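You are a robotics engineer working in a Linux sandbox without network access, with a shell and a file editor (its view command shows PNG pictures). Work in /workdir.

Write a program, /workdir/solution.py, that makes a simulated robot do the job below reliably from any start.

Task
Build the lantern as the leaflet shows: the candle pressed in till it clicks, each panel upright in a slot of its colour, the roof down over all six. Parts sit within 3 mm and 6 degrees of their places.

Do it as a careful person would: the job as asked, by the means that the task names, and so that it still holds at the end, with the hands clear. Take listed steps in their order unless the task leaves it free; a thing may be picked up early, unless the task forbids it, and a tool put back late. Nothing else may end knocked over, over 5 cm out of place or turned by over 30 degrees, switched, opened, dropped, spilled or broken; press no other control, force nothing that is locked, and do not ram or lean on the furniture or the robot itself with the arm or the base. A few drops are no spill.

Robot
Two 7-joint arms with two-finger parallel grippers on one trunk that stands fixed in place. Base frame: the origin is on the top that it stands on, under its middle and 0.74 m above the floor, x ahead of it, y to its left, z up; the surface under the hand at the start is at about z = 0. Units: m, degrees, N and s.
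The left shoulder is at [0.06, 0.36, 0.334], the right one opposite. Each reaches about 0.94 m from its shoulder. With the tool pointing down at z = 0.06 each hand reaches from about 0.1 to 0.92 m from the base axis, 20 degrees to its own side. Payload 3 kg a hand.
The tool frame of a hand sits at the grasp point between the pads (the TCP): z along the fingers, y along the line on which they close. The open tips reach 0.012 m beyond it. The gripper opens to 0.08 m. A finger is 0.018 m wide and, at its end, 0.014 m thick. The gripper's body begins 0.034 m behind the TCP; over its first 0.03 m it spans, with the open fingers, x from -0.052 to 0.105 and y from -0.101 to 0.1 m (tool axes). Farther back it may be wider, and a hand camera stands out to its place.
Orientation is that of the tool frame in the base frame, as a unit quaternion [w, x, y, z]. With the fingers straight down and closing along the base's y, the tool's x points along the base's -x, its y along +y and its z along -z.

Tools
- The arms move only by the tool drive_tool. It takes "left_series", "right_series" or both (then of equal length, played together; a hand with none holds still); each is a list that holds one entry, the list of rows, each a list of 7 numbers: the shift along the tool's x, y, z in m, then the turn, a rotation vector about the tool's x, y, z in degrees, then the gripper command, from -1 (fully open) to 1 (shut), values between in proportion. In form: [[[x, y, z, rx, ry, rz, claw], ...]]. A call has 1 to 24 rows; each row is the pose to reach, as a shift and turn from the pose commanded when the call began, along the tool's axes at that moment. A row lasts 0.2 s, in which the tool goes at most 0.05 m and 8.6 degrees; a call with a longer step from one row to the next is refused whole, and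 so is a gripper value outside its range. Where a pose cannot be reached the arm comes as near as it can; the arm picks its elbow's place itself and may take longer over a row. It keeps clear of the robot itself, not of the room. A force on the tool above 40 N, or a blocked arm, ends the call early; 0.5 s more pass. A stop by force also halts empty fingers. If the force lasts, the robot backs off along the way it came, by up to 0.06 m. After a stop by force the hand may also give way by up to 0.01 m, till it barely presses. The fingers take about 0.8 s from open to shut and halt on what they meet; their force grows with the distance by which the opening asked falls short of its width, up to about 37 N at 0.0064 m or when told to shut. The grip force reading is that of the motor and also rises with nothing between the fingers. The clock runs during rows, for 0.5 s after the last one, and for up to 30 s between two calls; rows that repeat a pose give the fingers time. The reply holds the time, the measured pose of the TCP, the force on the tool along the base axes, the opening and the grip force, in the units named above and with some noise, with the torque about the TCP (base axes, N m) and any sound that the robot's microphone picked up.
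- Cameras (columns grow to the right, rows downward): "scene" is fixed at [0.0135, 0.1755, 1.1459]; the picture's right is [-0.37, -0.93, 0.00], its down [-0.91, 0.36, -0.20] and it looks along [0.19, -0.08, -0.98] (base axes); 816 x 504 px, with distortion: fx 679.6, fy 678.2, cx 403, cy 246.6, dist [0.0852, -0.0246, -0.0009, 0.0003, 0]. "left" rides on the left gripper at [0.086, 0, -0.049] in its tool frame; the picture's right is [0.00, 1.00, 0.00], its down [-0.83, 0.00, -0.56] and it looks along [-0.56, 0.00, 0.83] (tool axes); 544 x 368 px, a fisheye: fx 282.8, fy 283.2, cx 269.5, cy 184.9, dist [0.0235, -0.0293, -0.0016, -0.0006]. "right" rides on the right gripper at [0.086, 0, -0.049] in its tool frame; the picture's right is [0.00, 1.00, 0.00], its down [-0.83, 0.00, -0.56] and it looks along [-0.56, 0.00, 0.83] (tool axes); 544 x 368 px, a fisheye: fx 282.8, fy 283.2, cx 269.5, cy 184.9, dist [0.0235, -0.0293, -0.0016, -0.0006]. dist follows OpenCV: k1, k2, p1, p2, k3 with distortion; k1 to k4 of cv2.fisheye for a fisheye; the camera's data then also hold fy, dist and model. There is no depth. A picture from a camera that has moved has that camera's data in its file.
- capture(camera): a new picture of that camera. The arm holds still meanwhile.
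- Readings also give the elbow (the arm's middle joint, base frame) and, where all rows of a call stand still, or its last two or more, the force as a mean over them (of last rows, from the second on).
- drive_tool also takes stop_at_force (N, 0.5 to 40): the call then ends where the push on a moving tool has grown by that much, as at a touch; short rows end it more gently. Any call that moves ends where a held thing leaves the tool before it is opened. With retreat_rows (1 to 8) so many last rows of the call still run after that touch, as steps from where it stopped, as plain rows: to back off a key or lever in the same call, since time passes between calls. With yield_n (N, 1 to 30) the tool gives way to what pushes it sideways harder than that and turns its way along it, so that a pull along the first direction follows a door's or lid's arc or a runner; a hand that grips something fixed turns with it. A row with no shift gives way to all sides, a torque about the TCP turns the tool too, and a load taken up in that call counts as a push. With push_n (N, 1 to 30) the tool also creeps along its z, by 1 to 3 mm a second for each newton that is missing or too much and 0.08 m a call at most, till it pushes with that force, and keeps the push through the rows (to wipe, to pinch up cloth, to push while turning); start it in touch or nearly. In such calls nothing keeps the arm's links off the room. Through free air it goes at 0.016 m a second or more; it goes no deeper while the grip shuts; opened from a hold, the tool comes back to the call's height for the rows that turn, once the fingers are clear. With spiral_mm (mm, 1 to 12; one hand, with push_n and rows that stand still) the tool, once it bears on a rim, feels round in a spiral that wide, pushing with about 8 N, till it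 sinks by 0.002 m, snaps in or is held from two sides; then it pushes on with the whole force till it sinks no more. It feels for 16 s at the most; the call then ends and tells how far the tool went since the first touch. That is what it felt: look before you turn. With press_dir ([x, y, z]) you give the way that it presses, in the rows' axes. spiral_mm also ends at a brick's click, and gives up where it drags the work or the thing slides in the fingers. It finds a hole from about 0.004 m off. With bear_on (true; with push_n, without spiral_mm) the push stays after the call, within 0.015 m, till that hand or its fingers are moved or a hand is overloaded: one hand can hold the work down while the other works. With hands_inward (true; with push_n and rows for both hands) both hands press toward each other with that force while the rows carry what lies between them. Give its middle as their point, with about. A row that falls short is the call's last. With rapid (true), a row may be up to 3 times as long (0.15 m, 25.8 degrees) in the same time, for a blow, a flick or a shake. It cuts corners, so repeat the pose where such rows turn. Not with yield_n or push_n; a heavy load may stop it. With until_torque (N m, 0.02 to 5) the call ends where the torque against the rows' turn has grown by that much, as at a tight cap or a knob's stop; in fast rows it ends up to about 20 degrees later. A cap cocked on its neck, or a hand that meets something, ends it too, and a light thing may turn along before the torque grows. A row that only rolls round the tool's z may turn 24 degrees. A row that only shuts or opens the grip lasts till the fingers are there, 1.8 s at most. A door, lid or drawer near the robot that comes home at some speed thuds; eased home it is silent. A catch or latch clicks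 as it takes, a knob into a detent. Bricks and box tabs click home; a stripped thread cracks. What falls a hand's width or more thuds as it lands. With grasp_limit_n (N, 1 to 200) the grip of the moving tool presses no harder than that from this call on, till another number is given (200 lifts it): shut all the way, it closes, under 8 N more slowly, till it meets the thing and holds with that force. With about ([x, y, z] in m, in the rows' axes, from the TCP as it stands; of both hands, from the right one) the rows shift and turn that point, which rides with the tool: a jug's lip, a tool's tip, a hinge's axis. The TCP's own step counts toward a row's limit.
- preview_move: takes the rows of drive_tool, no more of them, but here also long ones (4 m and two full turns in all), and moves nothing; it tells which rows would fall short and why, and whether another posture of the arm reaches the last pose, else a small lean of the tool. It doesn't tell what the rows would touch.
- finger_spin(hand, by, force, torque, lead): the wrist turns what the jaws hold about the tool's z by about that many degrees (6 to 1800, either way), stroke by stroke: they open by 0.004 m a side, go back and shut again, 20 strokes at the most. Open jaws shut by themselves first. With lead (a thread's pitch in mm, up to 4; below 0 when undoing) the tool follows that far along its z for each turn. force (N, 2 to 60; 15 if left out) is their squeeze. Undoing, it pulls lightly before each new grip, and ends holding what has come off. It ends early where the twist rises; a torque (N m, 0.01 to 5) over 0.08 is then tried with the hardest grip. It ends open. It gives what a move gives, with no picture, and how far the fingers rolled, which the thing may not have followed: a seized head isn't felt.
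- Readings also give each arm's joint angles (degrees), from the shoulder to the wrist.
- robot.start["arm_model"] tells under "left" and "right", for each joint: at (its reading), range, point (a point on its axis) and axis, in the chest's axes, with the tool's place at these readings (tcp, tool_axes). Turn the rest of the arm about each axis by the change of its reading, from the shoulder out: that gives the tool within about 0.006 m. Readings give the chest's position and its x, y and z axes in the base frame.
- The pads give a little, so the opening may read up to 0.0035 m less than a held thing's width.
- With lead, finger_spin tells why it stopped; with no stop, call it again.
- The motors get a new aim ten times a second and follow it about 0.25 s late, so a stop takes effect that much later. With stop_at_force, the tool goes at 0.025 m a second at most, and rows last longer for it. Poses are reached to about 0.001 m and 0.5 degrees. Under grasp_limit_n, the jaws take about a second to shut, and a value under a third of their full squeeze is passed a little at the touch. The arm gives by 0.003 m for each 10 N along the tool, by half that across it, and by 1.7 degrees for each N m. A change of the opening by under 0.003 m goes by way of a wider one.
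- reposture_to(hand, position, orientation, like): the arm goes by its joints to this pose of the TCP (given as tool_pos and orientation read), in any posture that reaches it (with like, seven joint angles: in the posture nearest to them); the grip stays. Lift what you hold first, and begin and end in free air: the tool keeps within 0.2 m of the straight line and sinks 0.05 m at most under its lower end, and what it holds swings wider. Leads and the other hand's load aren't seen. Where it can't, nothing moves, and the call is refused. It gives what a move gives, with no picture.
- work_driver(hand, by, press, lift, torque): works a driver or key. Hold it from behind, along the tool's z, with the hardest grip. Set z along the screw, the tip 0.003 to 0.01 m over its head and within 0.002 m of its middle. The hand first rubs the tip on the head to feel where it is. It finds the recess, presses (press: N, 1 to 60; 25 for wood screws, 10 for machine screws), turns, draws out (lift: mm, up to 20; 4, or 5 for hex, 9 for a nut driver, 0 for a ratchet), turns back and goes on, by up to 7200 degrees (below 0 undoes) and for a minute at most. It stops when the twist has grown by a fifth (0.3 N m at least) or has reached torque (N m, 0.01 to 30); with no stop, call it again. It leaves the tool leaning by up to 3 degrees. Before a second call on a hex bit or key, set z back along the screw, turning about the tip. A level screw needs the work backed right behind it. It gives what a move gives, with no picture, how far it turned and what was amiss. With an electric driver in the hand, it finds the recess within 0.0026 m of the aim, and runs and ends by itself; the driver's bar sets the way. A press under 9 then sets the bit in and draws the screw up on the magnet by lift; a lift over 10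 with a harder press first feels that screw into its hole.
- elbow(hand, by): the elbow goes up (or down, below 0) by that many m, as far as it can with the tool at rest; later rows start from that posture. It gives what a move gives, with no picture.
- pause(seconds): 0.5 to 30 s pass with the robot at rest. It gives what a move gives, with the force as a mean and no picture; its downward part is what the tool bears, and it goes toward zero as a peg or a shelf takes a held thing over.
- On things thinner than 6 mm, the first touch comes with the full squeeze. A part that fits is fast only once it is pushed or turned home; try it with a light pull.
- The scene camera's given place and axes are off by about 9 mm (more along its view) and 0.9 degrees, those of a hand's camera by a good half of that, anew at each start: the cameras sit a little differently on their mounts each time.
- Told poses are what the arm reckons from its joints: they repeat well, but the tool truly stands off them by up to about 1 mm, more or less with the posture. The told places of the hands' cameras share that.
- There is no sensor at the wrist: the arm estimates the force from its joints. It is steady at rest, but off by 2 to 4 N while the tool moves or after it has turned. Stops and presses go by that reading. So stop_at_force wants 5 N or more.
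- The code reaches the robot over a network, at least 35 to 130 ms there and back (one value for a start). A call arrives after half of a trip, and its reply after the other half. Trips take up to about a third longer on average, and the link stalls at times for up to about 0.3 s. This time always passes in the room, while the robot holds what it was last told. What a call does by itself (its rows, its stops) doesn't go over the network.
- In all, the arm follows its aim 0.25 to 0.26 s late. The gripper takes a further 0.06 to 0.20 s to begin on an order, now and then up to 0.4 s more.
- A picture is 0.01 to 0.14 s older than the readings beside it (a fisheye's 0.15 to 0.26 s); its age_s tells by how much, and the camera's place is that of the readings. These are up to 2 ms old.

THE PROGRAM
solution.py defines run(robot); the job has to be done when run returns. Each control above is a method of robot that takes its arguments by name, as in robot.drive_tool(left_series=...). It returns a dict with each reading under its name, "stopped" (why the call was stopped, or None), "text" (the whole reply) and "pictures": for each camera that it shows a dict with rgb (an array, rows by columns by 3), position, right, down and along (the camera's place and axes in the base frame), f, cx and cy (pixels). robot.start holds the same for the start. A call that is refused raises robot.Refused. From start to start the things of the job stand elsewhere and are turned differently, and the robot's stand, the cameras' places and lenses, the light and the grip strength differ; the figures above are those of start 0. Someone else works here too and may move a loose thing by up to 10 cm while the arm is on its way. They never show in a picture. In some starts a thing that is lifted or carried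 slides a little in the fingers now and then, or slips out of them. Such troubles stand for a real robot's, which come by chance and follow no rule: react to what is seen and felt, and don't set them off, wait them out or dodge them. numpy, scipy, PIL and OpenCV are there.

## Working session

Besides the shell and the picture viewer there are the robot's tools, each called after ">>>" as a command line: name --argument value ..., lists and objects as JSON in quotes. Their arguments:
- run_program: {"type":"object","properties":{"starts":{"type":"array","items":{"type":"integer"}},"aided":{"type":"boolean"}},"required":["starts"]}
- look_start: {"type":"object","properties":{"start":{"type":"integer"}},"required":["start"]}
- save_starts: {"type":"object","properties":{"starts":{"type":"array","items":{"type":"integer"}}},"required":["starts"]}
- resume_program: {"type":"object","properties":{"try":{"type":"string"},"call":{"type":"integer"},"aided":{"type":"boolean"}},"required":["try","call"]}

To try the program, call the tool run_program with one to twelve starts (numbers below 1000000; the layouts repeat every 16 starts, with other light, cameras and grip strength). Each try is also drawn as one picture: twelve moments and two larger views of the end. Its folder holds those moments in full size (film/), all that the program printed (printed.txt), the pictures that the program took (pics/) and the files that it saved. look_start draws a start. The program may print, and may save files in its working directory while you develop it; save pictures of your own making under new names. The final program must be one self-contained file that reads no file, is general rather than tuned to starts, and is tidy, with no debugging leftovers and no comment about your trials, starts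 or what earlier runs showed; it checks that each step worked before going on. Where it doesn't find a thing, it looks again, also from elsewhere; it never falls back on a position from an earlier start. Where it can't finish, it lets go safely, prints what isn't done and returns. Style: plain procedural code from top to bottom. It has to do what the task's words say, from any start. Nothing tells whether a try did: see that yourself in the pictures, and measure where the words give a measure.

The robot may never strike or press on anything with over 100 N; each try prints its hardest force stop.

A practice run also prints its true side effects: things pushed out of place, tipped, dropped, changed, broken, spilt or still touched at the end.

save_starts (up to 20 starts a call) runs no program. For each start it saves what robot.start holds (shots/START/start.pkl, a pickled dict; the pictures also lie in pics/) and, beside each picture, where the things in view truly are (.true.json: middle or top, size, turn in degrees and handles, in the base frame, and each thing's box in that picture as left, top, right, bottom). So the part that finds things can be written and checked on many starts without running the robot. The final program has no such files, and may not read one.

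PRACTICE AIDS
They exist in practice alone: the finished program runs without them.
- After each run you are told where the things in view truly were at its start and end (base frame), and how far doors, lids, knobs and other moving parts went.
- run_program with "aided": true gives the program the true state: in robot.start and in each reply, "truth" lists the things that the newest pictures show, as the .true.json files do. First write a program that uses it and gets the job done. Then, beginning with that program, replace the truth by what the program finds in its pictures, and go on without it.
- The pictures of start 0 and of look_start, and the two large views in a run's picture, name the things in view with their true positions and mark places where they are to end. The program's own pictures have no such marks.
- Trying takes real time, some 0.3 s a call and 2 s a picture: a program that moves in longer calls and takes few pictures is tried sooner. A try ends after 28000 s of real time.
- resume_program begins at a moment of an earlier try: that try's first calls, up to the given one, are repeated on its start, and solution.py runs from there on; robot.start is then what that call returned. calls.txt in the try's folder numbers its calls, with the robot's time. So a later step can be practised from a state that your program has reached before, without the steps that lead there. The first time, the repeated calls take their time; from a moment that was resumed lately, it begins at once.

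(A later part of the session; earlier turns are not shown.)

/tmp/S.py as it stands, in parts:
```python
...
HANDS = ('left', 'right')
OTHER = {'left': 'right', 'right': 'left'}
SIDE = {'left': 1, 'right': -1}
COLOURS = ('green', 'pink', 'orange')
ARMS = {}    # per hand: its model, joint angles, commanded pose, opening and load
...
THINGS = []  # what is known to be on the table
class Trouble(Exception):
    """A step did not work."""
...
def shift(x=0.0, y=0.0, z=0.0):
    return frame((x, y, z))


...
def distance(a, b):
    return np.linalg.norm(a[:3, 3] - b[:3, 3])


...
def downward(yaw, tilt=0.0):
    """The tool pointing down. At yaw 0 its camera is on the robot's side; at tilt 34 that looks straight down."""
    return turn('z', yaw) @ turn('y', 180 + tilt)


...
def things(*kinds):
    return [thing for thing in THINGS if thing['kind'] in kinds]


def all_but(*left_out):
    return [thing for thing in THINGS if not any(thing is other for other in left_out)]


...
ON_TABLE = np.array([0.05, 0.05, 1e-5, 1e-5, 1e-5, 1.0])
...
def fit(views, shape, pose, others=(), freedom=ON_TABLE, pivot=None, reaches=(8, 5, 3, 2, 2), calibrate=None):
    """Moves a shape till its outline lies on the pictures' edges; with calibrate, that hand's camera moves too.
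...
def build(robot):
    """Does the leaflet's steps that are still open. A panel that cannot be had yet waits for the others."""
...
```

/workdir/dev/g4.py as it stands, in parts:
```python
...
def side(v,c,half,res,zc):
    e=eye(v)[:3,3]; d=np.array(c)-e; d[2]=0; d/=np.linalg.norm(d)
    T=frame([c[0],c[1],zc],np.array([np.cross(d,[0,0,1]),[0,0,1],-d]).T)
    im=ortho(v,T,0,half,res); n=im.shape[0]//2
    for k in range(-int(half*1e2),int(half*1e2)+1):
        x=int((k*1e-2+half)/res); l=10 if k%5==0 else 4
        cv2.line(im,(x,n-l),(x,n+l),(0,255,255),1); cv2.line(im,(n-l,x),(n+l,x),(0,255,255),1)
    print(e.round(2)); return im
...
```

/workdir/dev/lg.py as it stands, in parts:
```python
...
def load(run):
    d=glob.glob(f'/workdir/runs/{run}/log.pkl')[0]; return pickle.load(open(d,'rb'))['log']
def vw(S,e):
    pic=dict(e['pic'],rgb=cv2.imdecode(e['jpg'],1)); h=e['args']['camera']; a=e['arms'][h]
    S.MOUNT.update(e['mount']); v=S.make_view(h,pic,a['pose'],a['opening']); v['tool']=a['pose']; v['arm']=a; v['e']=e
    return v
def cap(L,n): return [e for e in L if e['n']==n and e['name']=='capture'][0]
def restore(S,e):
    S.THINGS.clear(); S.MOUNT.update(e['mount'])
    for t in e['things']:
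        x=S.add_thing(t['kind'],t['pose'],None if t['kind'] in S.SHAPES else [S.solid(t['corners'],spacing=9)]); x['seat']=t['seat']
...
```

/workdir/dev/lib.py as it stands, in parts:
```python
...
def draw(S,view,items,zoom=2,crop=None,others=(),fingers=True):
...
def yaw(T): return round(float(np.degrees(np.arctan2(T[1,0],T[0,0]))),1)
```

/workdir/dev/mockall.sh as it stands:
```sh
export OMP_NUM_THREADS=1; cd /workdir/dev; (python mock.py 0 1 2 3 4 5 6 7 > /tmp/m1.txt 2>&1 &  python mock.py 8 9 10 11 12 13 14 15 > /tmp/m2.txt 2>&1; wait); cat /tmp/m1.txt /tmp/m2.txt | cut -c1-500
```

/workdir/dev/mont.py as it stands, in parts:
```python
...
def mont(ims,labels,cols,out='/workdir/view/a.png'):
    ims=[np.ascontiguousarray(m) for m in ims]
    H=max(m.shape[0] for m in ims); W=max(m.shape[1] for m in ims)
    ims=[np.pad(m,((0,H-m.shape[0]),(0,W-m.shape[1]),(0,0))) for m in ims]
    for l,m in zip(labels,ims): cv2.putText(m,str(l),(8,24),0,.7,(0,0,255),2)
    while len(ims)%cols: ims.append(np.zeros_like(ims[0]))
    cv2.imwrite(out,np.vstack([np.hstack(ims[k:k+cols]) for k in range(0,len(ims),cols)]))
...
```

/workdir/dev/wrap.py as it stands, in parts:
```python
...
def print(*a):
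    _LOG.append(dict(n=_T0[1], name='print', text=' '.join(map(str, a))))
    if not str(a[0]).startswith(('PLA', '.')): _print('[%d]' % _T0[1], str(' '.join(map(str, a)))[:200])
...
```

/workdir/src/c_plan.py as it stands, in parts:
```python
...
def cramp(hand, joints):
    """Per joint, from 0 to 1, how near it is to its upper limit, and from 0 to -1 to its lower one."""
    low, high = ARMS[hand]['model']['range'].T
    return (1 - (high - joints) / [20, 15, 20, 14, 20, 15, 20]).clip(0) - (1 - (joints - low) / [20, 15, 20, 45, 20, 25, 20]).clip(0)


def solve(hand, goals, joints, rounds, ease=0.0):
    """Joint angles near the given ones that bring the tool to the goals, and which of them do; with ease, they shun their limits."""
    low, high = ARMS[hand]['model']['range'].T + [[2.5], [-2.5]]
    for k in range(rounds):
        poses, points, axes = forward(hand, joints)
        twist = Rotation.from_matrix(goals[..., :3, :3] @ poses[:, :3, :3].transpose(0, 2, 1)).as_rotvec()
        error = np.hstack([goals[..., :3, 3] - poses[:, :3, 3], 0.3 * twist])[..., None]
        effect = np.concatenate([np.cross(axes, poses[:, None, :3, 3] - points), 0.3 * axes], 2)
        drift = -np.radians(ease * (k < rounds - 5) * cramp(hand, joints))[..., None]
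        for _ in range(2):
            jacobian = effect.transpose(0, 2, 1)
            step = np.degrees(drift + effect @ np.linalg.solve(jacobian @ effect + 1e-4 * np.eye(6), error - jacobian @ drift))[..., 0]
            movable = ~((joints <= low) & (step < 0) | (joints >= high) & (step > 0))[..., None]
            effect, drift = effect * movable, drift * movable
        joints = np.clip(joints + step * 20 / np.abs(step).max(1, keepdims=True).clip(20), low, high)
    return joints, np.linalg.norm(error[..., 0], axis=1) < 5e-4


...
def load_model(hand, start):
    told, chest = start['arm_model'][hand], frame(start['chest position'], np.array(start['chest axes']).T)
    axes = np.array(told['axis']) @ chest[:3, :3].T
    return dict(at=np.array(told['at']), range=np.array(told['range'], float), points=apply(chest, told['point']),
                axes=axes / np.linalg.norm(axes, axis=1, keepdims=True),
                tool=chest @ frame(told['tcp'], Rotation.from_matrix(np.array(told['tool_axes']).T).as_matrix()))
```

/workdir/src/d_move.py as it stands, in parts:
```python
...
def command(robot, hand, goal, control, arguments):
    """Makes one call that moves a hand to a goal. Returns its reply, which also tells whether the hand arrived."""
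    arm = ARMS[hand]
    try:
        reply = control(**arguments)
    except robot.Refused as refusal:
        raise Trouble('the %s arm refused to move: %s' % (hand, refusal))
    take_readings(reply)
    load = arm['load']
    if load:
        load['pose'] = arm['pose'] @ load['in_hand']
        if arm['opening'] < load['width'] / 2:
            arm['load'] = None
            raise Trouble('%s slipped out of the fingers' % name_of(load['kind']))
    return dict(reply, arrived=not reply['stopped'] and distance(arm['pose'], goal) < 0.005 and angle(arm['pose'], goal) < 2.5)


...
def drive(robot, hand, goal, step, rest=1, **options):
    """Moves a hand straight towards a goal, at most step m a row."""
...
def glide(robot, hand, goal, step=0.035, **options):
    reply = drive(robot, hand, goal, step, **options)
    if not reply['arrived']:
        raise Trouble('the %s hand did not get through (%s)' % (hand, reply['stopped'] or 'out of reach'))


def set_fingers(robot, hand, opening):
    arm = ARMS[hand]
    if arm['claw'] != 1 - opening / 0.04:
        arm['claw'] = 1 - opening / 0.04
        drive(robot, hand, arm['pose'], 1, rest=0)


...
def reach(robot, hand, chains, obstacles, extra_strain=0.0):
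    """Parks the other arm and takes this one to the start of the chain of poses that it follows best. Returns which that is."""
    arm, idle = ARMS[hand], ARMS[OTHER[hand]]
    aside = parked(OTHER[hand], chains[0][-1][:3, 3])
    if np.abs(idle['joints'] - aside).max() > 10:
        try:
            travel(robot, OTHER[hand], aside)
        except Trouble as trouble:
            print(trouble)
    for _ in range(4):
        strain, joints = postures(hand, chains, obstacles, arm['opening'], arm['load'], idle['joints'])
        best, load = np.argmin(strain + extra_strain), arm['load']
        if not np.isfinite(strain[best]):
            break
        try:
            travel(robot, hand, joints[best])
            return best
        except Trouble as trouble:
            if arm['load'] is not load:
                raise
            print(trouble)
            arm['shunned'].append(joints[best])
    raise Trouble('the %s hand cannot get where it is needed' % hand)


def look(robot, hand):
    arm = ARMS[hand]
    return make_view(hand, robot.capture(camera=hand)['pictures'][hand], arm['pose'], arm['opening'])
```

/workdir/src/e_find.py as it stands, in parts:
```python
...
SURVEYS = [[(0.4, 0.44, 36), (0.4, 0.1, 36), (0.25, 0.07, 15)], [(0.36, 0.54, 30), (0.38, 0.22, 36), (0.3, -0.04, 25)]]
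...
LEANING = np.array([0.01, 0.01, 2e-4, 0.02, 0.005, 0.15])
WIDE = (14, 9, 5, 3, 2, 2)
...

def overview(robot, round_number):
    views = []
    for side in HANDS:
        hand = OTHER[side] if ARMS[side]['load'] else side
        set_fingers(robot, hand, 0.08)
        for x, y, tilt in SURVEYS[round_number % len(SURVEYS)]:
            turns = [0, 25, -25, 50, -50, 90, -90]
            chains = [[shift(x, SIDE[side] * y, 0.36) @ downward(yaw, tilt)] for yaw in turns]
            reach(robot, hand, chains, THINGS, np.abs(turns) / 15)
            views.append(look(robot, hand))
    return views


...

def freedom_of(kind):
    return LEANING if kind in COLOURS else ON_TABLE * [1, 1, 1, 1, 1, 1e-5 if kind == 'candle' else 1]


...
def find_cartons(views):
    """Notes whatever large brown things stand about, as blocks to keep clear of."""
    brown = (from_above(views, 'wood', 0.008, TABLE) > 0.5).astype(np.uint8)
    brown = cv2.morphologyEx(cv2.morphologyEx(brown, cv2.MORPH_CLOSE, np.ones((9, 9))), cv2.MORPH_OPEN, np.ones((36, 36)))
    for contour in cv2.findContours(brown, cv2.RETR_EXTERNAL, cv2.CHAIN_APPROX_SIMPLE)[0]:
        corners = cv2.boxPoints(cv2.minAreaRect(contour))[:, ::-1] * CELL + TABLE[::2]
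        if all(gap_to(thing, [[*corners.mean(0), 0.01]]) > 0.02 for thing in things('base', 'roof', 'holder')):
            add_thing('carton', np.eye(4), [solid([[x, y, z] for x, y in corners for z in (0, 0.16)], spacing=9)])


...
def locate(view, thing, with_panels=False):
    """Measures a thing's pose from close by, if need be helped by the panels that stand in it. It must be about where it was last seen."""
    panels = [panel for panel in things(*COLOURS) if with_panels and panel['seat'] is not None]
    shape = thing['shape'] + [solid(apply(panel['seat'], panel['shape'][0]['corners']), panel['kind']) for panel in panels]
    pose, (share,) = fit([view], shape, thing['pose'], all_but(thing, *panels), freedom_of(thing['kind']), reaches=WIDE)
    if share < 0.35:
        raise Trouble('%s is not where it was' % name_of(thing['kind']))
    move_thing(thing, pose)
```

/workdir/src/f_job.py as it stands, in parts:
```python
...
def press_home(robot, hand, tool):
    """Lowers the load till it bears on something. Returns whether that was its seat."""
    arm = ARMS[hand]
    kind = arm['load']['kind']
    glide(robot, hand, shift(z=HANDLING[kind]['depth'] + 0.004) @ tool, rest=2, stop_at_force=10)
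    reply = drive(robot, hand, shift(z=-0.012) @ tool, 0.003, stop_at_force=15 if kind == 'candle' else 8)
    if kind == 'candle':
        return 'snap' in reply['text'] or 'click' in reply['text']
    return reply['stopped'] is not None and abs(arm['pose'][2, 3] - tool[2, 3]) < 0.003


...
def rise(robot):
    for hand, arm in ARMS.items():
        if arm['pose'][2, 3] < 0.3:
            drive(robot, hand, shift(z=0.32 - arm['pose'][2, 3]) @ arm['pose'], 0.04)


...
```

```bash
cd /workdir/dev; cat > /tmp/a.py <<'E'
import sys; sys.path.insert(0,'/workdir/dev')
from lg import *
S=build('ab'); ims=[]; lab=[]
for run,n in (('018_start4',174),('018_start8',126)):
    L=load(run); e=cap(L,n); restore(S,e); v=vw(S,e)
    f=[x for x in L if x['n']==n and x['name']=='fit'][0]
    t=min(S.things(*S.COLOURS),key=lambda t:S.distance(t['pose'],f['before']))
    for P in (f['before'],f['pose']):
        ims.append(draw(S,v,[(t['shape'],P)],others=S.all_but(t))); lab.append(run)
mont(ims,lab,2)
E
python /tmp/a.py
```

```text
(no output)
```

View /workdir/view/a.png

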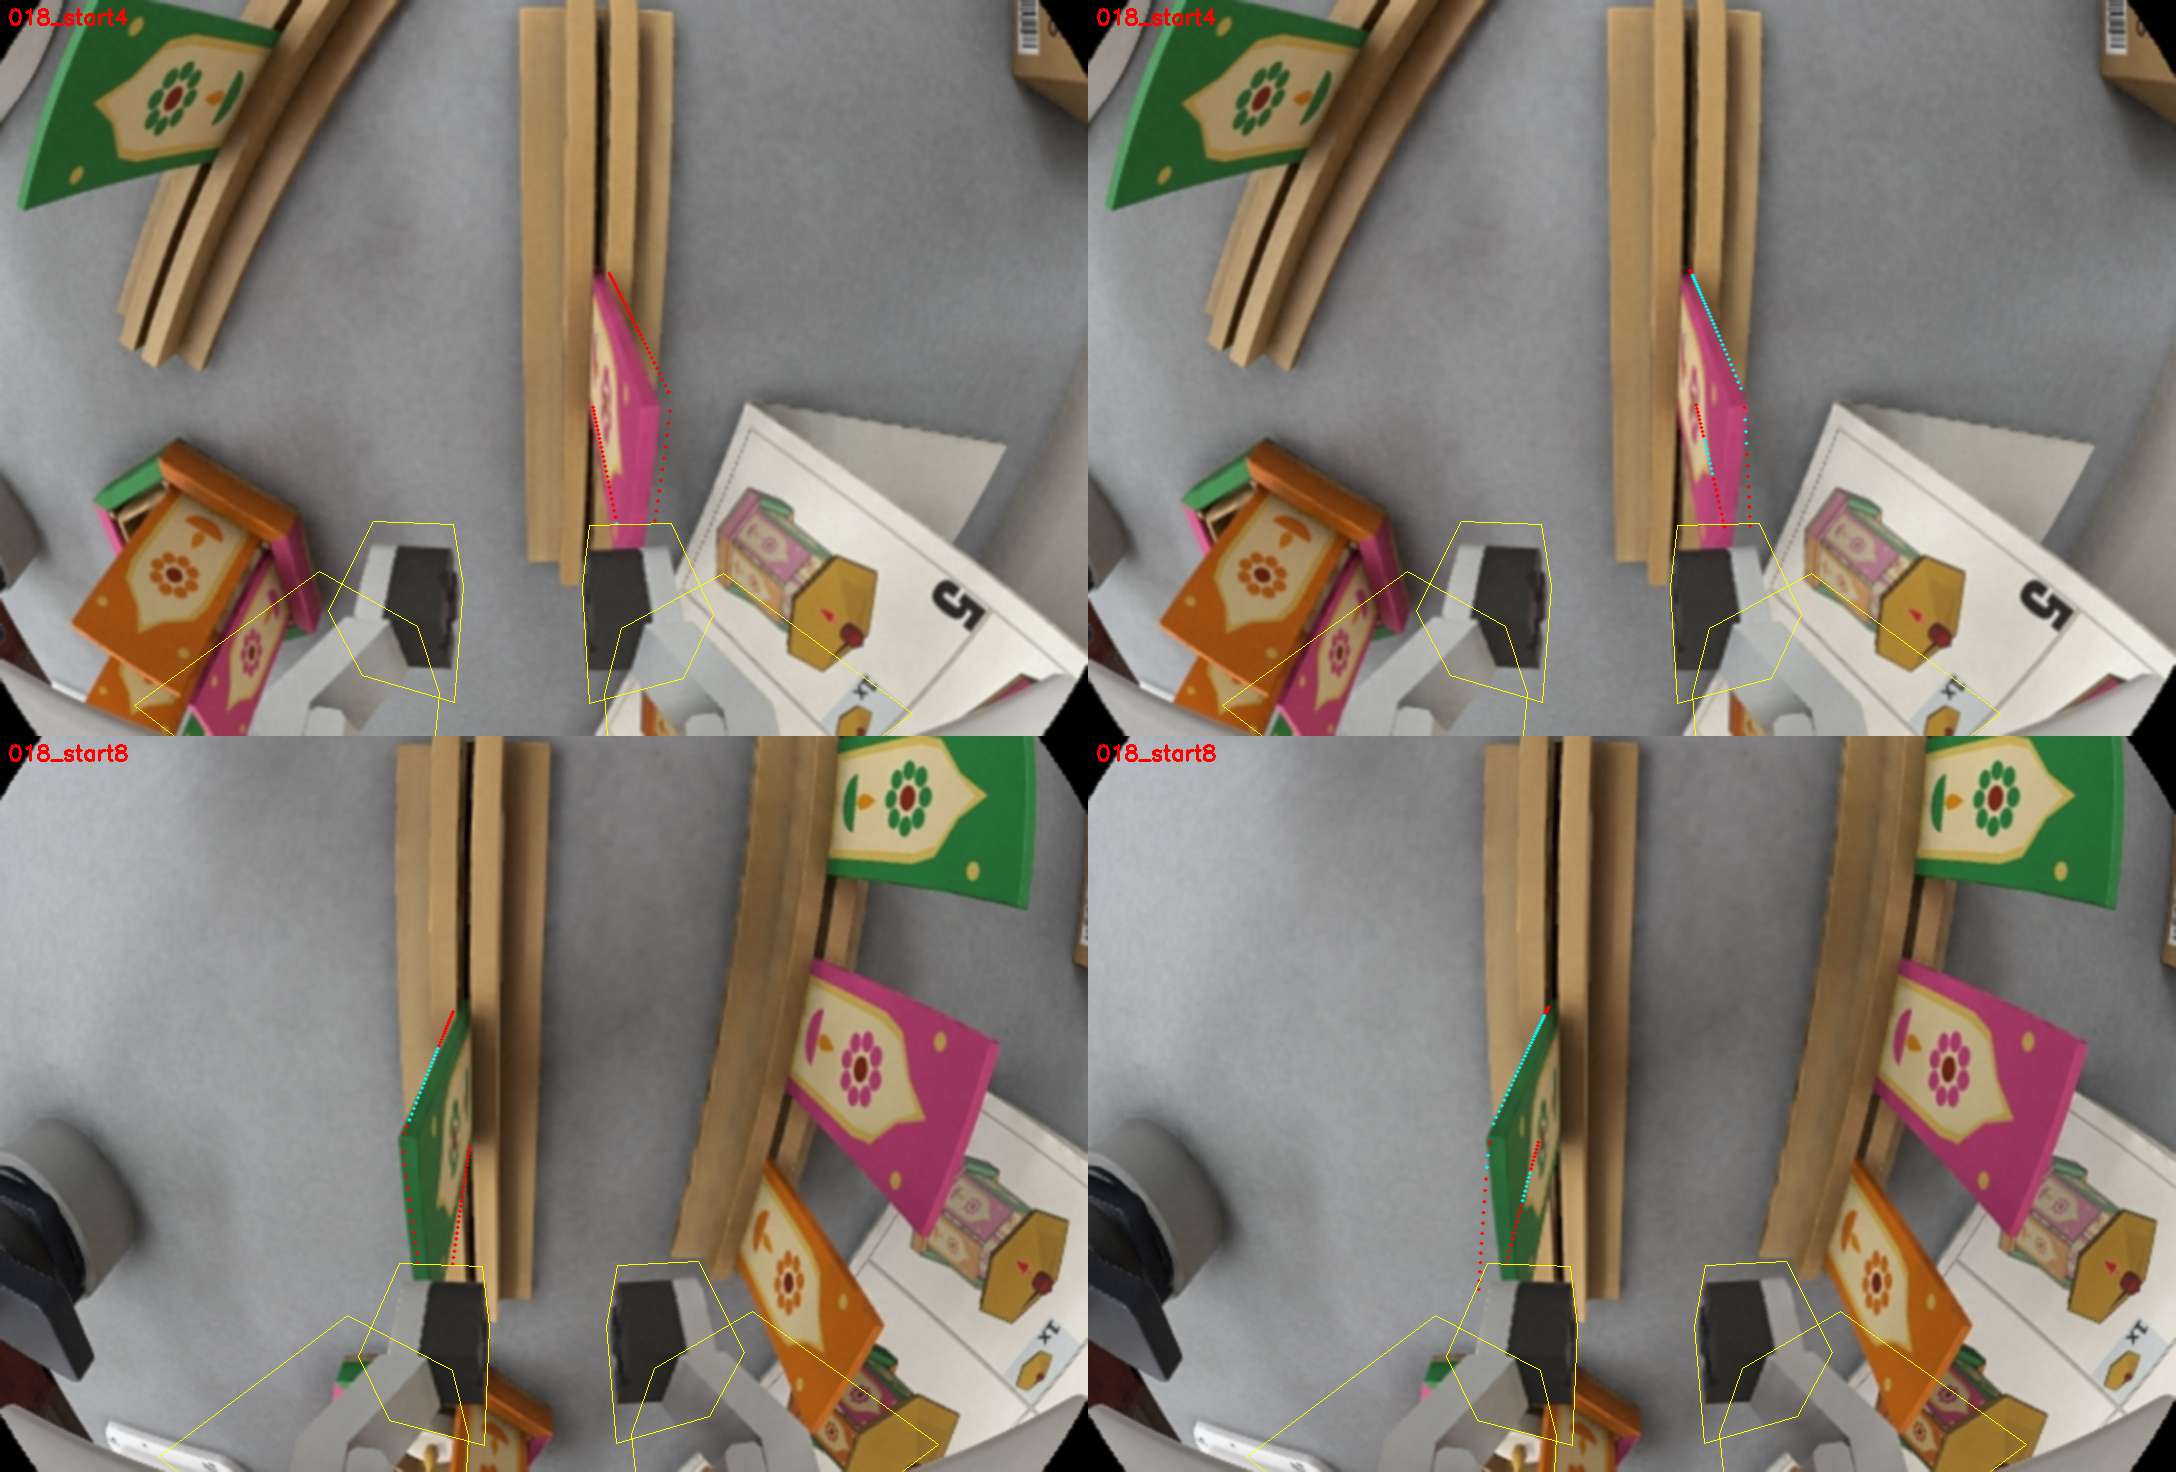

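```bash
cd /workdir/dev; python lg.py 018_start15 | grep -v " fit " | cut -c1-330 | head -40; cat > /tmp/a.py <<'E'
import sys; sys.path.insert(0,'/workdir/dev')
from lg import *
L=load('018_start15')
first=[e['n'] for e in L if 'refused' in e][0]
for e in L:
    if first-8<=e['n']<=first+3 and e['name'] in('drive_tool','reposture_to'):
        h=e['args'].get('hand') or ('left' if 'left_series' in e['args'] else 'right')
        if 'refused' in e: print(e['n'],h,'REF',np.round(e['args']['like']),np.round(e['args']['position'],3))
        else: print(e['n'],h,e['name'][:5],e['reply'][h+'_joint angles'],e['reply'][h+'_tool_pos'])
E
python /tmp/a.py
```

```text
39    >> PLAN candle [ 0.131 -0.224] left 2.2
54    >> .held candle [0.0007 0.0013 0.003 ] 0.20230779130598886 0.9090909090909091
57 drive l [0.2905, -0.2443, 0.027] F [0.5, 2.3, 2.6] op 0.0371 t 103.7 stopped in row 7 (left hand): the force on the tool changed by as much as was asked; the commanded pose now lies on the row's line, as far along as the tool got heard: snap | stopped in row 7 (left hand): the force on the tool changed by as much as was asked
62    >> PLAN drag base [ 0.2  0.3 20.   0.1  0.2  0.2] [0.039 0.022] 0 3.9
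74    >> PLAN orange [0.115 0.093] right 4.4
92 reposture_to REFUSED it found no way there; nothing moved
92    >> the right arm refused to move: it found no way there; nothing moved
93 reposture_to REFUSED it found no way there; nothing moved
93    >> the right arm refused to move: it found no way there; nothing moved
94 reposture_to REFUSED it found no way there; nothing moved
94    >> the right arm refused to move: it found no way there; nothing moved
95 reposture_to REFUSED it found no way there; nothing moved
95    >> the right arm refused to move: it found no way there; nothing moved
95    >> the right hand cannot get where it is needed
98 reposture_to REFUSED it found no way there; nothing moved
98    >> the right arm refused to move: it found no way there; nothing moved
102 reposture_to REFUSED it found no way there; nothing moved
102    >> the right arm refused to move: it found no way there; nothing moved
104    >> there is no free way for the right arm
104    >> the left hand cannot get where it is needed
104    >> there is no free way for the right arm
108 reposture_to REFUSED it found no way there; nothing moved
108    >> the right arm refused to move: it found no way there; nothing moved
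111 reposture_to REFUSED it found no way there; nothing moved
111    >> the left arm refused to move: it found no way there; nothing moved
114    >> there is no free way for the right arm
114    >> the left hand cannot get where it is needed
114    >> there is no free way for the right arm
114    >> there is no free way for the left arm
124    >> the left hand cannot get where it is needed
84 right drive [-7.5, 27.4, 79.2, 146.1, -48.6, 28.4, -173.0] [0.1453, 0.1002, 0.1525]
86 right drive [-2.1, 25.5, 75.7, 148.1, -50.8, 24.9, -167.4] [0.1175, 0.0928, 0.1374]
87 right drive [8.8, 26.7, 63.3, 146.8, -58.3, 21.4, -161.1] [0.1169, 0.0925, 0.1071]
88 right drive [8.8, 26.7, 63.3, 146.8, -58.3, 21.4, -161.1] [0.1169, 0.0924, 0.107]
89 right drive [-1.6, 24.4, 75.3, 148.5, -49.2, 23.9, -168.0] [0.1169, 0.0923, 0.1373]
90 right drive [-28.7, 33.7, 106.5, 144.5, -42.5, 44.2, -175.0] [0.1435, 0.0992, 0.2471]
91 right repos [-7.5, 17.8, 77.2, 130.2, -46.3, -6.3, -173.9] [0.2191, 0.2546, 0.375]
92 right REF [   7.   -2.   39.  142.  -28.   24. -110.] [0.427 0.011 0.232]
93 right REF [-11. -26.  33. 154.   7.  54. -59.] [ 0.406 -0.243  0.247]
94 right REF [  23.   -3.   23.  142.  -35.   26. -104.] [0.432 0.009 0.248]
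95 right REF [-19. -29.  42. 154.  13.  55. -64.] [ 0.406 -0.243  0.247]
```

```bash
cd /workdir/dev; cat > /tmp/a.py <<'E'
import sys; sys.path.insert(0,'/workdir/dev')
from lg import *
# all refusals and the least joint 6 from which repostures did work
rows=[]
for d in sorted(glob.glob('/workdir/runs/01[5-8]*')):
    try: L=load(os.path.basename(d))
    except Exception: continue
    q={}
    for e in L:
        if e['name']=='reposture_to':
            h=e['args']['hand']
            if h in q: rows.append((os.path.basename(d),e['n'],'refused' in e,q[h][5],e['args']['like'][5],q[h][3],q[h][6],q[h][4]))
        if 'reply' in e and 'left_joint angles' in e['reply']:
            q={h:e['reply'][h+'_joint angles'] for h in('left','right')}
for r in sorted(rows,key=lambda r:min(r[3],r[4]))[:45]: print(r[0],r[1],r[2],np.round(r[3:]))
print([r[:2] for r in rows if r[2]])
E
python /tmp/a.py
```

```text
018_start15 107 False [  -6.  -25.  130. -174.  -46.]
018_start15 108 True [ -25.   10.  128. -133.  -63.]
018_start15 118 False [ -25.   -0.  128. -134.  -63.]
018_start15 91 False [  44.   -7.  144. -175.  -42.]
018_start15 92 True [  -6.   24.  130. -174.  -46.]
018_start15 93 True [  -6.   54.  130. -174.  -46.]
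018_start15 94 True [  -6.   26.  130. -174.  -46.]
018_start15 95 True [  -6.   55.  130. -174.  -46.]
018_start15 98 True [  -6.   34.  130. -174.  -46.]
018_start15 102 True [  -6.   34.  130. -174.  -46.]
018_start15 119 False [   0.   24.  119. -118.  -43.]
018_start9 39 False [  33.   13.  130. -152.    2.]
018_start9 42 False [  14.   35.  138. -179.  -20.]
016_start1 169 False [ 63.  19. 132.  -4. -25.]
016_start1 170 False [ 20.  59. 128.  -6.  11.]
018_start4 27 False [ 23.  31. 151. -78.  -0.]
018_start4 25 False [ 50.  23. 143.  31.  13.]
016_start4 25 False [ 50.  23. 142.  31.  13.]
016_start4 27 False [ 23.  29. 151. -78.  -1.]
018_start0 36 False [  23.   34.  150. -132.   -2.]
018_start0 34 False [ 53.  24. 141. -10.  -4.]
018_start9 208 False [ 42.  24. 138. -18. -14.]
018_start15 120 False [  24.   65.  110. -104.  -22.]
018_start9 209 False [ 24.  68. 117.  -2.  -3.]
018_start15 52 False [ 30.  25. 125. -59.  -3.]
018_start15 64 False [ 26.  47. 116. -22.   4.]
016_start1 41 False [ 26.  39. 163. 102.  21.]
016_start1 39 False [ 41.  26. 158. -24.  21.]
018_start5 40 False [  42.   27.  111. -143.   -2.]
018_start4 66 False [ 33.  27. 150.  12.   2.]
018_start4 67 False [ 27.  32. 146.  -3. -15.]
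016_start1 47 False [ 55.  27. 131. -19.  -8.]
018_start5 41 False [  27.   31.  129. -121.    5.]
018_start0 41 False [ 27.  42. 152.  76.  33.]
018_start0 37 False [ 34.  27. 150. -26.  13.]
016_start1 50 False [ 27.  30. 140.  96.  -0.]
018_start0 24 False [ 51.  28. 131.  42.  15.]
018_start0 26 False [ 28.  37. 138. -65.  -2.]
018_start4 28 False [ 31.  29. 151. -78.   0.]
016_start4 29 False [  29.   55.  146. -190.   -9.]
018_start4 30 False [  29.   39.  146. -191.   -8.]
016_start1 51 False [ 29.  32. 138. -25.  -2.]
016_start10 34 False [ 58.  30. 122. -18.  -8.]
018_start15 43 False [  56.   30.  101. -143.   -0.]
016_start10 36 False [ 31.  33. 131.  96.   1.]
[('016_start5', 55), ('016_start5', 86), ('018_start15', 92), ('018_start15', 93), ('018_start15', 94), ('018_start15', 95), ('018_start15', 98), ('018_start15', 102), ('018_start15', 108), ('018_start15', 111)]
```

```bash
cd /workdir/dev; cat > /tmp/a.py <<'E'
import sys; sys.path.insert(0,'/workdir/dev')
from lg import *
L=load('018_start15')
for e in L:
    if 103<=e['n']<=113 and e['name'] in('drive_tool','reposture_to'):
        h=e['args'].get('hand') or ('left' if 'left_series' in e['args'] else 'right')
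        if 'refused' in e: print(e['n'],h,'REF',np.round(e['args']['like']),np.round(e['args']['position'],3))
        else: print(e['n'],h,e['name'][:5],e['reply'][h+'_joint angles'],e['reply'][h+'_tool_pos'],e['reply']['right_elbow'])
L=load('018_start9')
for e in L:
    if e['name']=='drive_tool' and e['reply']['stopped'] and 'force on the tool changed' not in e['reply']['stopped']: print(e['n'],e['reply']['stopped'],e['reply']['left_opening'],e['reply']['right_opening'],list(e['args']))
E
python /tmp/a.py; python lg.py 018_start9 | grep -v " fit " | tail -22 | cut -c1-260; python lg.py 018_start0 | grep -v " fit " | tail -32 | cut -c1-260
```

```text
103 left repos [23.1, -12.0, 1.0, 126.0, -0.6, 101.9, -1.2] [0.3796, 0.2194, 0.36] [0.1841, -0.295, 0.629]
105 left repos [-9.5, -12.5, -0.2, 126.6, -5.8, 101.2, -8.9] [0.4001, 0.4405, 0.3602] [0.1841, -0.295, 0.629]
107 right repos [-5.6, -24.2, 50.2, 128.1, -63.2, -24.7, -133.3] [0.315, 0.1743, 0.5445] [-0.015, -0.289, 0.6441]
108 right REF [ -8. -45.   4. 128. -22.  10. -95.] [ 0.479 -0.356  0.816]
109 left repos [39.0, -19.7, -26.9, 113.3, -4.2, 107.3, 15.1] [0.4319, 0.3109, 0.4762] [-0.014, -0.2889, 0.6439]
110 left repos [87.4, -24.8, -55.2, 100.1, -1.8, 113.2, 37.8] [0.4287, 0.2023, 0.5342] [-0.014, -0.2889, 0.6439]
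111 left REF [123. -38. -80. 116.  -9.  96.  55.] [0.4  0.1  0.36]
112 left repos [98.3, -36.1, -70.8, 118.6, -20.9, 79.5, 54.5] [0.5225, 0.2086, 0.384] [-0.014, -0.2889, 0.6439]
113 left repos [111.0, -44.3, -72.2, 126.0, -7.5, 82.2, 76.2] [0.3992, 0.1001, 0.3603] [-0.015, -0.2889, 0.6439]
252 stopped in row 1 (right hand): the held thing left the tool; the commanded pose is now the measured one 0.0801 0.0 ['left_series']
126    >> PLAN green [0.174 0.112] right 2.7
142    >> .held green [-0.0008 -0.0005 -0.0008] 0.3587908618737577 0.998227182527383
145 drive r [0.2866, -0.1315, 0.1083] F [-0.2, 1.6, 0.2] op 0.0036 t 290.3 stopped in row 10 (right hand): the force on the tool changed by as much as was asked; the commanded pose now lies on the row's line, as far along as the tool got stopped in row 10 (rig
151    >> PLAN orange [0.404 0.096] left 0.8
167    >> .held orange [-0.0002  0.0003 -0.0002] 0.19315654063937915 0.9904228329658507
170 drive l [0.2652, -0.1798, 0.1072] F [-0.1, 0.5, 0.0] op 0.0036 t 334.4 stopped in row 11 (left hand): the force on the tool changed by as much as was asked; the commanded pose now lies on the row's line, as far along as the tool got stopped in row 11 (left
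176    >> PLAN pink [0.177 0.026] left 3.4
188    >> .held pink [-0.0005  0.0001 -0.0004] 0.32291287710774164 0.9999999999999998
191 drive l [0.2132, -0.1852, 0.1075] F [1.0, -0.2, 1.5] op 0.0036 t 369.6 stopped in row 10 (left hand): the force on the tool changed by as much as was asked; the commanded pose now lies on the row's line, as far along as the tool got stopped in row 10 (left
197    >> PLAN green [0.352 0.261] left 4.8
211    >> .held green [ 0.0007  0.0003 -0.0008] 0.30765537137829635 0.9992523799339927
214 drive l [0.1819, -0.1432, 0.108] F [0.3, -0.1, 1.4] op 0.0036 t 409.6 stopped in row 10 (left hand): the force on the tool changed by as much as was asked; the commanded pose now lies on the row's line, as far along as the tool got stopped in row 10 (left 
220    >> PLAN roof [ 0.351 -0.458] left inf
220    >> neither hand can get the roof
241    >> PLAN roof [ 0.35  -0.458] right 1.6
251 drive r [0.3517, -0.457, 0.1993] F [0.0, 0.1, -1.3] op 0.0 t 475.8  heard: thud
251    >> the roof slipped out of the fingers
252 drive l [0.2289, 0.7778, 0.293] F [-3.8, -1.4, 3.1] op 0.0801 t 476.6 stopped in row 1 (right hand): the held thing left the tool; the commanded pose is now the measured one stopped in row 1 (right hand): the held thing left the tool; the commanded pose is
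274    >> PLAN roof [ 0.354 -0.463] left inf
274    >> neither hand can get the roof
293    >> PLAN roof [ 0.354 -0.462] left inf
293    >> neither hand can get the roof
38    >> PLAN candle [ 0.156 -0.108] left 1.2
51    >> .held candle [-0.0001 -0.      0.0013] 0.48021899327867856 0.9117647058823529
54 drive l [0.3537, 0.0444, 0.0277] F [0.3, -0.2, 0.9] op 0.0367 t 106.2 stopped in row 7 (left hand): the force on the tool changed by as much as was asked; the commanded pose now lies on the row's line, as far along as the tool got heard: snap | stopped in r
59    >> PLAN drag holder [ 3.9  0.4 20. ] [0.03  0.001] -12 5.3
75    >> PLAN orange [0.376 0.254] right 0.2
88    >> .held orange [-0.0032  0.0004 -0.0033] 1.834044565289468 0.9940765321254729
90 drive r [0.3993, 0.0209, 0.1361] F [-1.2, -0.8, -0.7] op 0.0032 t 179.2 stopped in row 2 (right hand): the force on the tool changed by as much as was asked; the commanded pose now lies on the row's line, as far along as the tool got stopped in row 2 (right
90    >> the right hand did not get through (stopped in row 2 (right hand): the force on the tool changed by as much as was asked; the commanded pose now lies on the row's line, as far along as the tool got)
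102    >> the left hand cannot get where it is needed
125    >> .held orange [-0.0001  0.0002 -0.0001] 0.14536277495984237 0.9883310536543526
127 drive r [0.4001, 0.0207, 0.1362] F [2.2, -1.0, -0.3] op 0.0032 t 250.6 stopped in row 2 (right hand): the force on the tool changed by as much as was asked; the commanded pose now lies on the row's line, as far along as the tool got stopped in row 2 (right
127    >> the right hand did not get through (stopped in row 2 (right hand): the force on the tool changed by as much as was asked; the commanded pose now lies on the row's line, as far along as the tool got)
138    >> the left hand cannot get where it is needed
```

```bash
cd /workdir; python - <<'E'
import re
def sub(f,a,b):
    s=open('src/'+f).read(); assert s.count(a)==1,(f,a,s.count(a)); open('src/'+f,'w').write(s.replace(a,b))
# planner: keep joint 6 off the forearm
sub('c_plan.py',"[20, 15, 20, 45, 20, 25, 20]","[20, 15, 20, 45, 20, 12, 20]")
sub('c_plan.py',"""    return dict(at=np.array(told['at']), range=np.array(told['range'], float), points""","""    ranges = np.array(told['range'], float)
    ranges[5, 0] = 10  # folded any further, the hand comes too near the forearm
    return dict(at=np.array(told['at']), range=ranges, points""")
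sub('d_move.py',"""            arm['load'] = None
            raise""","""            arm['load'] = None
            set_fingers(robot, hand, load['width'])
            raise""")
sub('d_move.py',"""    reply = drive(robot, hand, goal, step, **options)
    if not reply['arrived']:
        raise Trouble('the %s hand did not get through (%s)' % (hand, reply['stopped'] or 'out of reach'))
""","""    \"\"\"Moves a hand straight to a goal. The force reading jumps at times, so only a second stop counts.\"\"\"
    if not any(drive(robot, hand, goal, step, **options)['arrived'] for _ in range(2)):
        raise Trouble('the %s hand did not get through' % hand)
""")
sub('d_move.py',"""    \"\"\"Parks the other arm and takes this one to the start of the chain of poses that it follows best. Returns which that is.\"\"\"""",
"""    \"\"\"Takes an arm to the start of the chain of poses that it follows best, and returns which. An idle other arm makes way.\"\"\"""")
sub('d_move.py',"if np.abs(idle['joints'] - aside).max() > 10:","if not idle['load'] and np.abs(idle['joints'] - aside).max() > 10:")
sub('e_find.py',"""    for side in HANDS:
        hand = OTHER[side] if ARMS[side]['load'] else side
        set_fingers(robot, hand, 0.08)
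        for x, y, tilt in SURVEYS[round_number % len(SURVEYS)]:
            turns = [0, 25, -25, 50, -50, 90, -90]
            chains = [[shift(x, SIDE[side] * y, 0.36) @ downward(yaw, tilt)] for yaw in turns]
            reach(robot, hand, chains, THINGS, np.abs(turns) / 15)
            views.append(look(robot, hand))
""","""    for hand in sorted(HANDS, key=lambda hand: not ARMS[hand]['load']):
        load, stations = ARMS[hand]['load'], SURVEYS[round_number % len(SURVEYS)]
        if not load:
            set_fingers(robot, hand, 0.08)
        for x, y, tilt in stations[::-1] if load else stations:
            turns = [0, 25, -25, 50, -50, 90, -90]
            chains = [[shift(x, SIDE[hand] * y, 0.41 if load else 0.36) @ downward(yaw, tilt)] for yaw in turns]
            reach(robot, hand, chains, all_but(load), np.abs(turns) / 15)
            views.append(look(robot, hand))
            views[-1]['fingers'] += [(load['shape'], load['pose'])] if load else []
""")
sub('e_find.py',"""def overview(robot, round_number):
""","""def overview(robot, round_number):
    \"\"\"Pictures of the table from both hands. A hand with a load goes first and then waits over its own side.\"\"\"
""")
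sub('e_find.py',"""> 0.5).astype(np.uint8)
""","""> 0.5).astype(np.uint8)
    brown[:, brown.mean(0) > 0.45] = 0  # what is brown from front to back is the next table
""")
sub('e_find.py',"""def freedom_of(kind):
    return LEANING if kind in COLOURS else ON_TABLE * [1, 1, 1, 1, 1, 1e-5 if kind == 'candle' else 1]
""","""def freedom_of(kind, turning=True):
    return (LEANING if kind in COLOURS else ON_TABLE) * [1, 1, 1, 1, 1, 1 if turning and kind != 'candle' else 1e-5]
""")
sub('e_find.py',"""    pose, (share,) = fit([view], shape, thing['pose'], all_but(thing, *panels), freedom_of(thing['kind']), reaches=WIDE)
""","""    freedom = freedom_of(thing['kind'], turning=thing['kind'] not in COLOURS)
    pose, (share,) = fit([view], shape, thing['pose'], all_but(thing, *panels), freedom, reaches=WIDE)
""")
sub('f_job.py',"""    reply = drive(robot, hand, shift(z=-0.012) @ tool, 0.003, stop_at_force=15 if kind == 'candle' else 8)
    if kind == 'candle':
        return 'snap' in reply['text'] or 'click' in reply['text']
    return reply['stopped'] is not None and abs(arm['pose'][2, 3] - tool[2, 3]) < 0.003
""","""    for _ in range(2):
        reply = drive(robot, hand, shift(z=-0.012) @ tool, 0.003, stop_at_force=15 if kind == 'candle' else 8)
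        clicked, down = 'snap' in reply['text'] or 'click' in reply['text'], abs(arm['pose'][2, 3] - tool[2, 3]) < 0.003
        if clicked if kind == 'candle' else reply['stopped'] and down:
            return True
    return False
""")
sub('f_job.py',"""        if arm['pose'][2, 3] < 0.3:
            drive(robot, hand, shift(z=0.32 - arm['pose'][2, 3]) @ arm['pose'], 0.04)""","""        if arm['pose'][2, 3] < 0.25:
            drive(robot, hand, shift(z=0.3 - arm['pose'][2, 3]) @ arm['pose'], 0.04)""")
E
cd dev; (bash mockall.sh > /tmp/mock.txt 2>&1 &) ; cat > /tmp/a.py <<'E'
import sys; sys.path.insert(0,'/workdir/dev')
from lg import *
# holder fits of the surveys against the truth
for d in sorted(glob.glob('/workdir/runs/01[6-8]*')):
    try: L=load(os.path.basename(d))
    except Exception: continue
    T=[]
    for e in L:
        if e['name']=='capture':
            T+=[t for t in e['reply'].get('truth',[]) if 'holder' in t['name']]
        if e['name']=='fit' and e['kind']==['holder'] and T:
            t=min(T[::-1],key=lambda t:np.linalg.norm(np.array(t['centre'][:2])-e['pose'][:2,3]))
            loc=np.linalg.inv(e['pose'])@[*t['centre'],1]
            print(os.path.basename(d),e['n'],t['centre'][:2],'err mm',(loc[:2]*1e3).round(1),'yaw',round((yaw(e['pose'])-t['yaw']+90)%180-90,1),'search yaw',round((yaw(e['before'])-t['yaw']+90)%180-90,1),e['shares'].round(2))
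E
python /tmp/a.py
```

```text
016_start1 52 [0.299, 0.158] err mm [-0.2 -0.6] yaw -0.1 search yaw -2.0 [0.58 0.43 0.51 0.51 0.6  0.55]
016_start1 52 [0.139, 0.089] err mm [-0.1 -0.2] yaw 0.2 search yaw -3.0 [0.59 0.4  0.81 0.56 0.59 0.74]
016_start1 156 [0.148, 0.09] err mm [ 0. -0.] yaw -0.7 search yaw 0.0 [0.58 0.57 0.57 0.58 0.59 0.54]
016_start1 156 [0.299, 0.158] err mm [ 0.3 -0.2] yaw -0.1 search yaw 1.0 [0.57 0.57 0.54 0.44 0.61 0.51]
016_start10 38 [0.383, 0.26] err mm [-0.2 -1.8] yaw 0.2 search yaw 0.0 [0.77 0.54 0.45 0.59 0.48 0.32]
016_start10 38 [0.272, 0.284] err mm [ 0.1 -1.3] yaw -0.2 search yaw -2.0 [0.54 0.53 0.51 0.6  0.58 0.45]
016_start10 73 [0.383, 0.26] err mm [ 0.2 -1.3] yaw 0.1 search yaw 3.0 [0.53 0.55 0.48 0.   0.53 0.54]
016_start10 73 [0.272, 0.284] err mm [ 0.3 -1.6] yaw -0.3 search yaw -2.0 [0.59 0.55 0.47 0.   0.55 0.53]
016_start10 105 [0.383, 0.26] err mm [ 0.3 -1.1] yaw 0.2 search yaw 0.0 [0.7  0.57 0.5  0.57 0.48 0.39]
016_start10 105 [0.272, 0.284] err mm [ 1.  -1.3] yaw -0.4 search yaw -2.0 [0.57 0.52 0.51 0.58 0.62 0.44]
016_start10 135 [0.383, 0.26] err mm [ 0.1 -0.8] yaw 0.0 search yaw 3.0 [0.4  0.16 0.51 0.   0.48 0.49]
016_start10 135 [0.383, 0.26] err mm [209.3 969.7] yaw -89.9 search yaw -90.0 [0.   0.   0.   0.22 0.03 0.  ]
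016_start10 167 [0.383, 0.26] err mm [ 1.2 -1.2] yaw 0.0 search yaw 0.0 [0.75 0.54 0.5  0.2  0.49 0.39]
016_start10 167 [0.272, 0.284] err mm [ 1.2 -1.6] yaw -0.4 search yaw -2.0 [0.51 0.54 0.52 0.21 0.57 0.48]
016_start4 38 [0.416, 0.227] err mm [-0.3  0.1] yaw 0.4 search yaw -2.0 [0.62 0.7  0.5  0.56 0.54 0.56]
016_start4 38 [0.267, 0.298] err mm [-0.6  0.1] yaw -0.5 search yaw 0.0 [0.5  0.55 0.66 0.66 0.61 0.5 ]
016_start4 66 [0.267, 0.298] err mm [-0.4  0.1] yaw -0.5 search yaw 0.0 [0.65 0.59 0.62 0.   0.58 0.6 ]
016_start4 66 [0.416, 0.227] err mm [-0.7  0.2] yaw 0.4 search yaw 1.0 [0.61 0.47 0.52 0.65 0.52 0.42]
016_start4 93 [0.416, 0.227] err mm [-0.6  0.2] yaw 0.5 search yaw 1.0 [0.56 0.62 0.46 0.59 0.54 0.55]
016_start4 93 [0.267, 0.298] err mm [-0.8  0.1] yaw -0.4 search yaw 0.0 [0.57 0.57 0.64 0.62 0.61 0.57]
016_start4 118 [0.267, 0.298] err mm [-1.6 -0.6] yaw -0.5 search yaw 0.0 [0.65 0.61 0.64 0.   0.58 0.71]
016_start4 118 [0.416, 0.227] err mm [-1.1  0.2] yaw 0.4 search yaw 1.0 [0.59 0.51 0.45 0.58 0.48 0.49]
016_start5 47 [0.368, 0.095] err mm [-0.7 -1.2] yaw 0.8 search yaw 0.0 [0.52 0.51 0.52 0.51 0.49 0.31]
016_start5 47 [0.14, 0.137] err mm [ 0.  -0.8] yaw 0.0 search yaw 0.0 [0.5  0.53 0.4  0.57 0.64 0.6 ]
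016_start5 72 [0.14, 0.137] err mm [ 0.4 -0. ] yaw -0.5 search yaw 0.0 [0.52 0.47 0.39 0.51 0.58 0.54]
016_start5 72 [0.368, 0.095] err mm [-1.1 -0.3] yaw 1.0 search yaw 0.0 [0.49 0.47 0.37 0.56 0.54 0.48]
016_start5 104 [0.368, 0.095] err mm [-0.7 -1. ] yaw 0.7 search yaw 3.0 [0.56 0.39 0.48 0.57 0.47 0.32]
016_start5 104 [0.14, 0.137] err mm [-0.1 -0.9] yaw -0.1 search yaw 0.0 [0.51 0.39 0.41 0.58 0.65 0.59]
016_start6 37 [0.383, 0.111] err mm [ 0.5 -0.2] yaw -0.4 search yaw 0.0 [0.62 0.48 0.43 0.52 0.47 0.44]
016_start6 37 [0.257, 0.117] err mm [-0.6  0.2] yaw 0.5 search yaw -1.0 [0.59 0.54 0.48 0.52 0.45 0.54]
016_start6 63 [0.383, 0.111] err mm [ 0.7 -0.1] yaw -0.4 search yaw 0.0 [0.53 0.54 0.53 0.56 0.46 0.47]
016_start6 63 [0.257, 0.117] err mm [-0.5  0.4] yaw 0.4 search yaw -1.0 [0.57 0.42 0.46 0.56 0.51 0.66]
016_start7 39 [0.369, 0.128] err mm [-0.6 -0.3] yaw -0.2 search yaw -1.0 [0.55 0.56 0.55 0.5  0.56 0.48]
016_start7 39 [0.192, 0.107] err mm [-0.  -0.3] yaw 0.0 search yaw -1.0 [0.5  0.58 0.55 0.65 0.59 0.65]
016_start7 66 [0.369, 0.128] err mm [-0.3 -0.2] yaw -0.3 search yaw 2.0 [0.57 0.54 0.54 0.52 0.53 0.56]
016_start7 66 [0.192, 0.107] err mm [ 0.3 -0.1] yaw 0.1 search yaw -1.0 [0.43 0.57 0.66 0.55 0.59 0.62]
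016_start7 96 [0.192, 0.107] err mm [ 0.2 -0. ] yaw 0.0 search yaw 2.0 [0.49 0.56 0.57 0.6  0.61 0.71]
016_start7 96 [0.369, 0.128] err mm [ 0.2 -0.1] yaw -0.1 search yaw 2.0 [0.5  0.53 0.48 0.55 0.61 0.49]
016_start7 125 [0.369, 0.128] err mm [-0.7  0.4] yaw -0.3 search yaw 2.0 [0.57 0.54 0.57 0.55 0.51 0.55]
016_start7 125 [0.192, 0.107] err mm [-0.8 -0.5] yaw -0.1 search yaw -1.0 [0.58 0.54 0.66 0.58 0.41 0.61]
016_start7 155 [0.192, 0.107] err mm [-1.2  0. ] yaw 0.0 search yaw 2.0 [0.15 0.58 0.58 0.58 0.62 0.61]
016_start7 155 [0.369, 0.128] err mm [-1.1  0.7] yaw -0.5 search yaw -1.0 [0.16 0.55 0.53 0.56 0.62 0.5 ]
018_start0 38 [0.376, 0.34] err mm [-0.4 -2.3] yaw 0.7 search yaw 2.0 [0.55 0.54 0.48 0.   0.23 0.31]
018_start0 38 [0.25, 0.287] err mm [ 0.3 -2. ] yaw -0.2 search yaw 1.0 [0.65 0.63 0.45 0.6  0.56 0.31]
018_start0 74 [0.278, 0.287] err mm [-1.   0.4] yaw 0.0 search yaw -0.2 [0.6]
018_start0 119 [0.376, 0.34] err mm [-0.8 -2.1] yaw 0.5 search yaw 2.0 [0.53 0.54 0.5  0.   0.53 0.52]
018_start0 119 [0.278, 0.287] err mm [-0.2 -2.2] yaw 0.1 search yaw -2.0 [0.49 0.61 0.47 0.   0.57 0.56]
018_start15 39 [0.296, 0.104] err mm [-0.7 -0.9] yaw 0.1 search yaw 2.0 [0.53 0.49 0.53 0.56 0.53 0.55]
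018_start15 39 [0.137, 0.01] err mm [-0.5 -0.7] yaw 0.2 search yaw -1.0 [0.61 0.6  0.68 0.51 0.5  0.66]
018_start4 40 [0.267, 0.298] err mm [-0.6 -0.6] yaw -0.3 search yaw 0.0 [0.63 0.62 0.65 0.64 0.54 0.57]
018_start4 40 [0.416, 0.227] err mm [-0.9 -0.3] yaw 0.5 search yaw 1.0 [0.55 0.51 0.46 0.54 0.41 0.55]
018_start4 240 [0.418, 0.227] err mm [-1.   0.1] yaw 0.3 search yaw 1.0 [0.57 0.54 0.53 0.73 0.44 0.48]
018_start4 240 [0.267, 0.298] err mm [-1.2 -0.5] yaw -0.4 search yaw -3.0 [0.57 0.53 0.51 0.   0.51 0.57]
018_start5 38 [0.368, 0.095] err mm [-0.5  0. ] yaw 0.5 search yaw 0.0 [0.47 0.63 0.51 0.56 0.68 0.51]
018_start5 38 [0.14, 0.137] err mm [-0.5  6.2] yaw -5.0 search yaw 0.0 [0.25 0.29 0.21 0.46 0.35 0.26]
018_start5 62 [0.14, 0.137] err mm [ 1.4 -1.2] yaw -0.1 search yaw 0.0 [0.49 0.45 0.56 0.62 0.6  0.43]
018_start5 62 [0.368, 0.095] err mm [-0.7 -0.8] yaw 0.5 search yaw 3.0 [0.49 0.47 0.53 0.59 0.55 0.35]
018_start5 104 [0.168, 0.127] err mm [-0.3 -0.1] yaw -0.4 search yaw -0.1 [0.68]
018_start8 39 [0.358, 0.17] err mm [0.  0.1] yaw -0.2 search yaw -1.0 [0.62 0.51 0.52 0.59 0.54 0.47]
018_start8 39 [0.235, 0.124] err mm [0.9 1.1] yaw -0.3 search yaw -1.0 [0.48 0.61 0.45 0.6  0.65 0.5 ]
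018_start9 40 [0.174, 0.112] err mm [ 0.8 -0.1] yaw 0.0 search yaw -2.0 [0.49 0.57 0.6  0.61 0.57 0.63]
018_start9 40 [0.378, 0.179] err mm [0.8 0.6] yaw -0.2 search yaw 0.0 [0.2  0.52 0.54 0.4  0.39 0.55]
018_start9 241 [0.377, 0.179] err mm [ 1.7 -1.7] yaw 0.0 search yaw 0.0 [0.59 0.55 0.51 0.45 0.22 0.21]
018_start9 241 [0.173, 0.111] err mm [ 1.9 -0.2] yaw -0.3 search yaw 2.0 [0.46 0.51 0.53 0.6  0.5  0.46]
018_start9 274 [0.377, 0.179] err mm [ 1.6 -1.3] yaw -0.1 search yaw 0.0 [0.53 0.56 0.49 0.13 0.22 0.48]
018_start9 274 [0.173, 0.111] err mm [ 0.2 -0.1] yaw -0.2 search yaw 2.0 [0.53 0.52 0.55 0.56 0.56 0.55]
018_start9 293 [0.377, 0.179] err mm [ 0.8 -1.1] yaw -0.1 search yaw 0.0 [0.57 0.54 0.55 0.48 0.16 0.23]
018_start9 293 [0.173, 0.111] err mm [ 0.5 -0.3] yaw -0.3 search yaw -1.0 [0.51 0.51 0.53 0.48 0.55 0.48]
```

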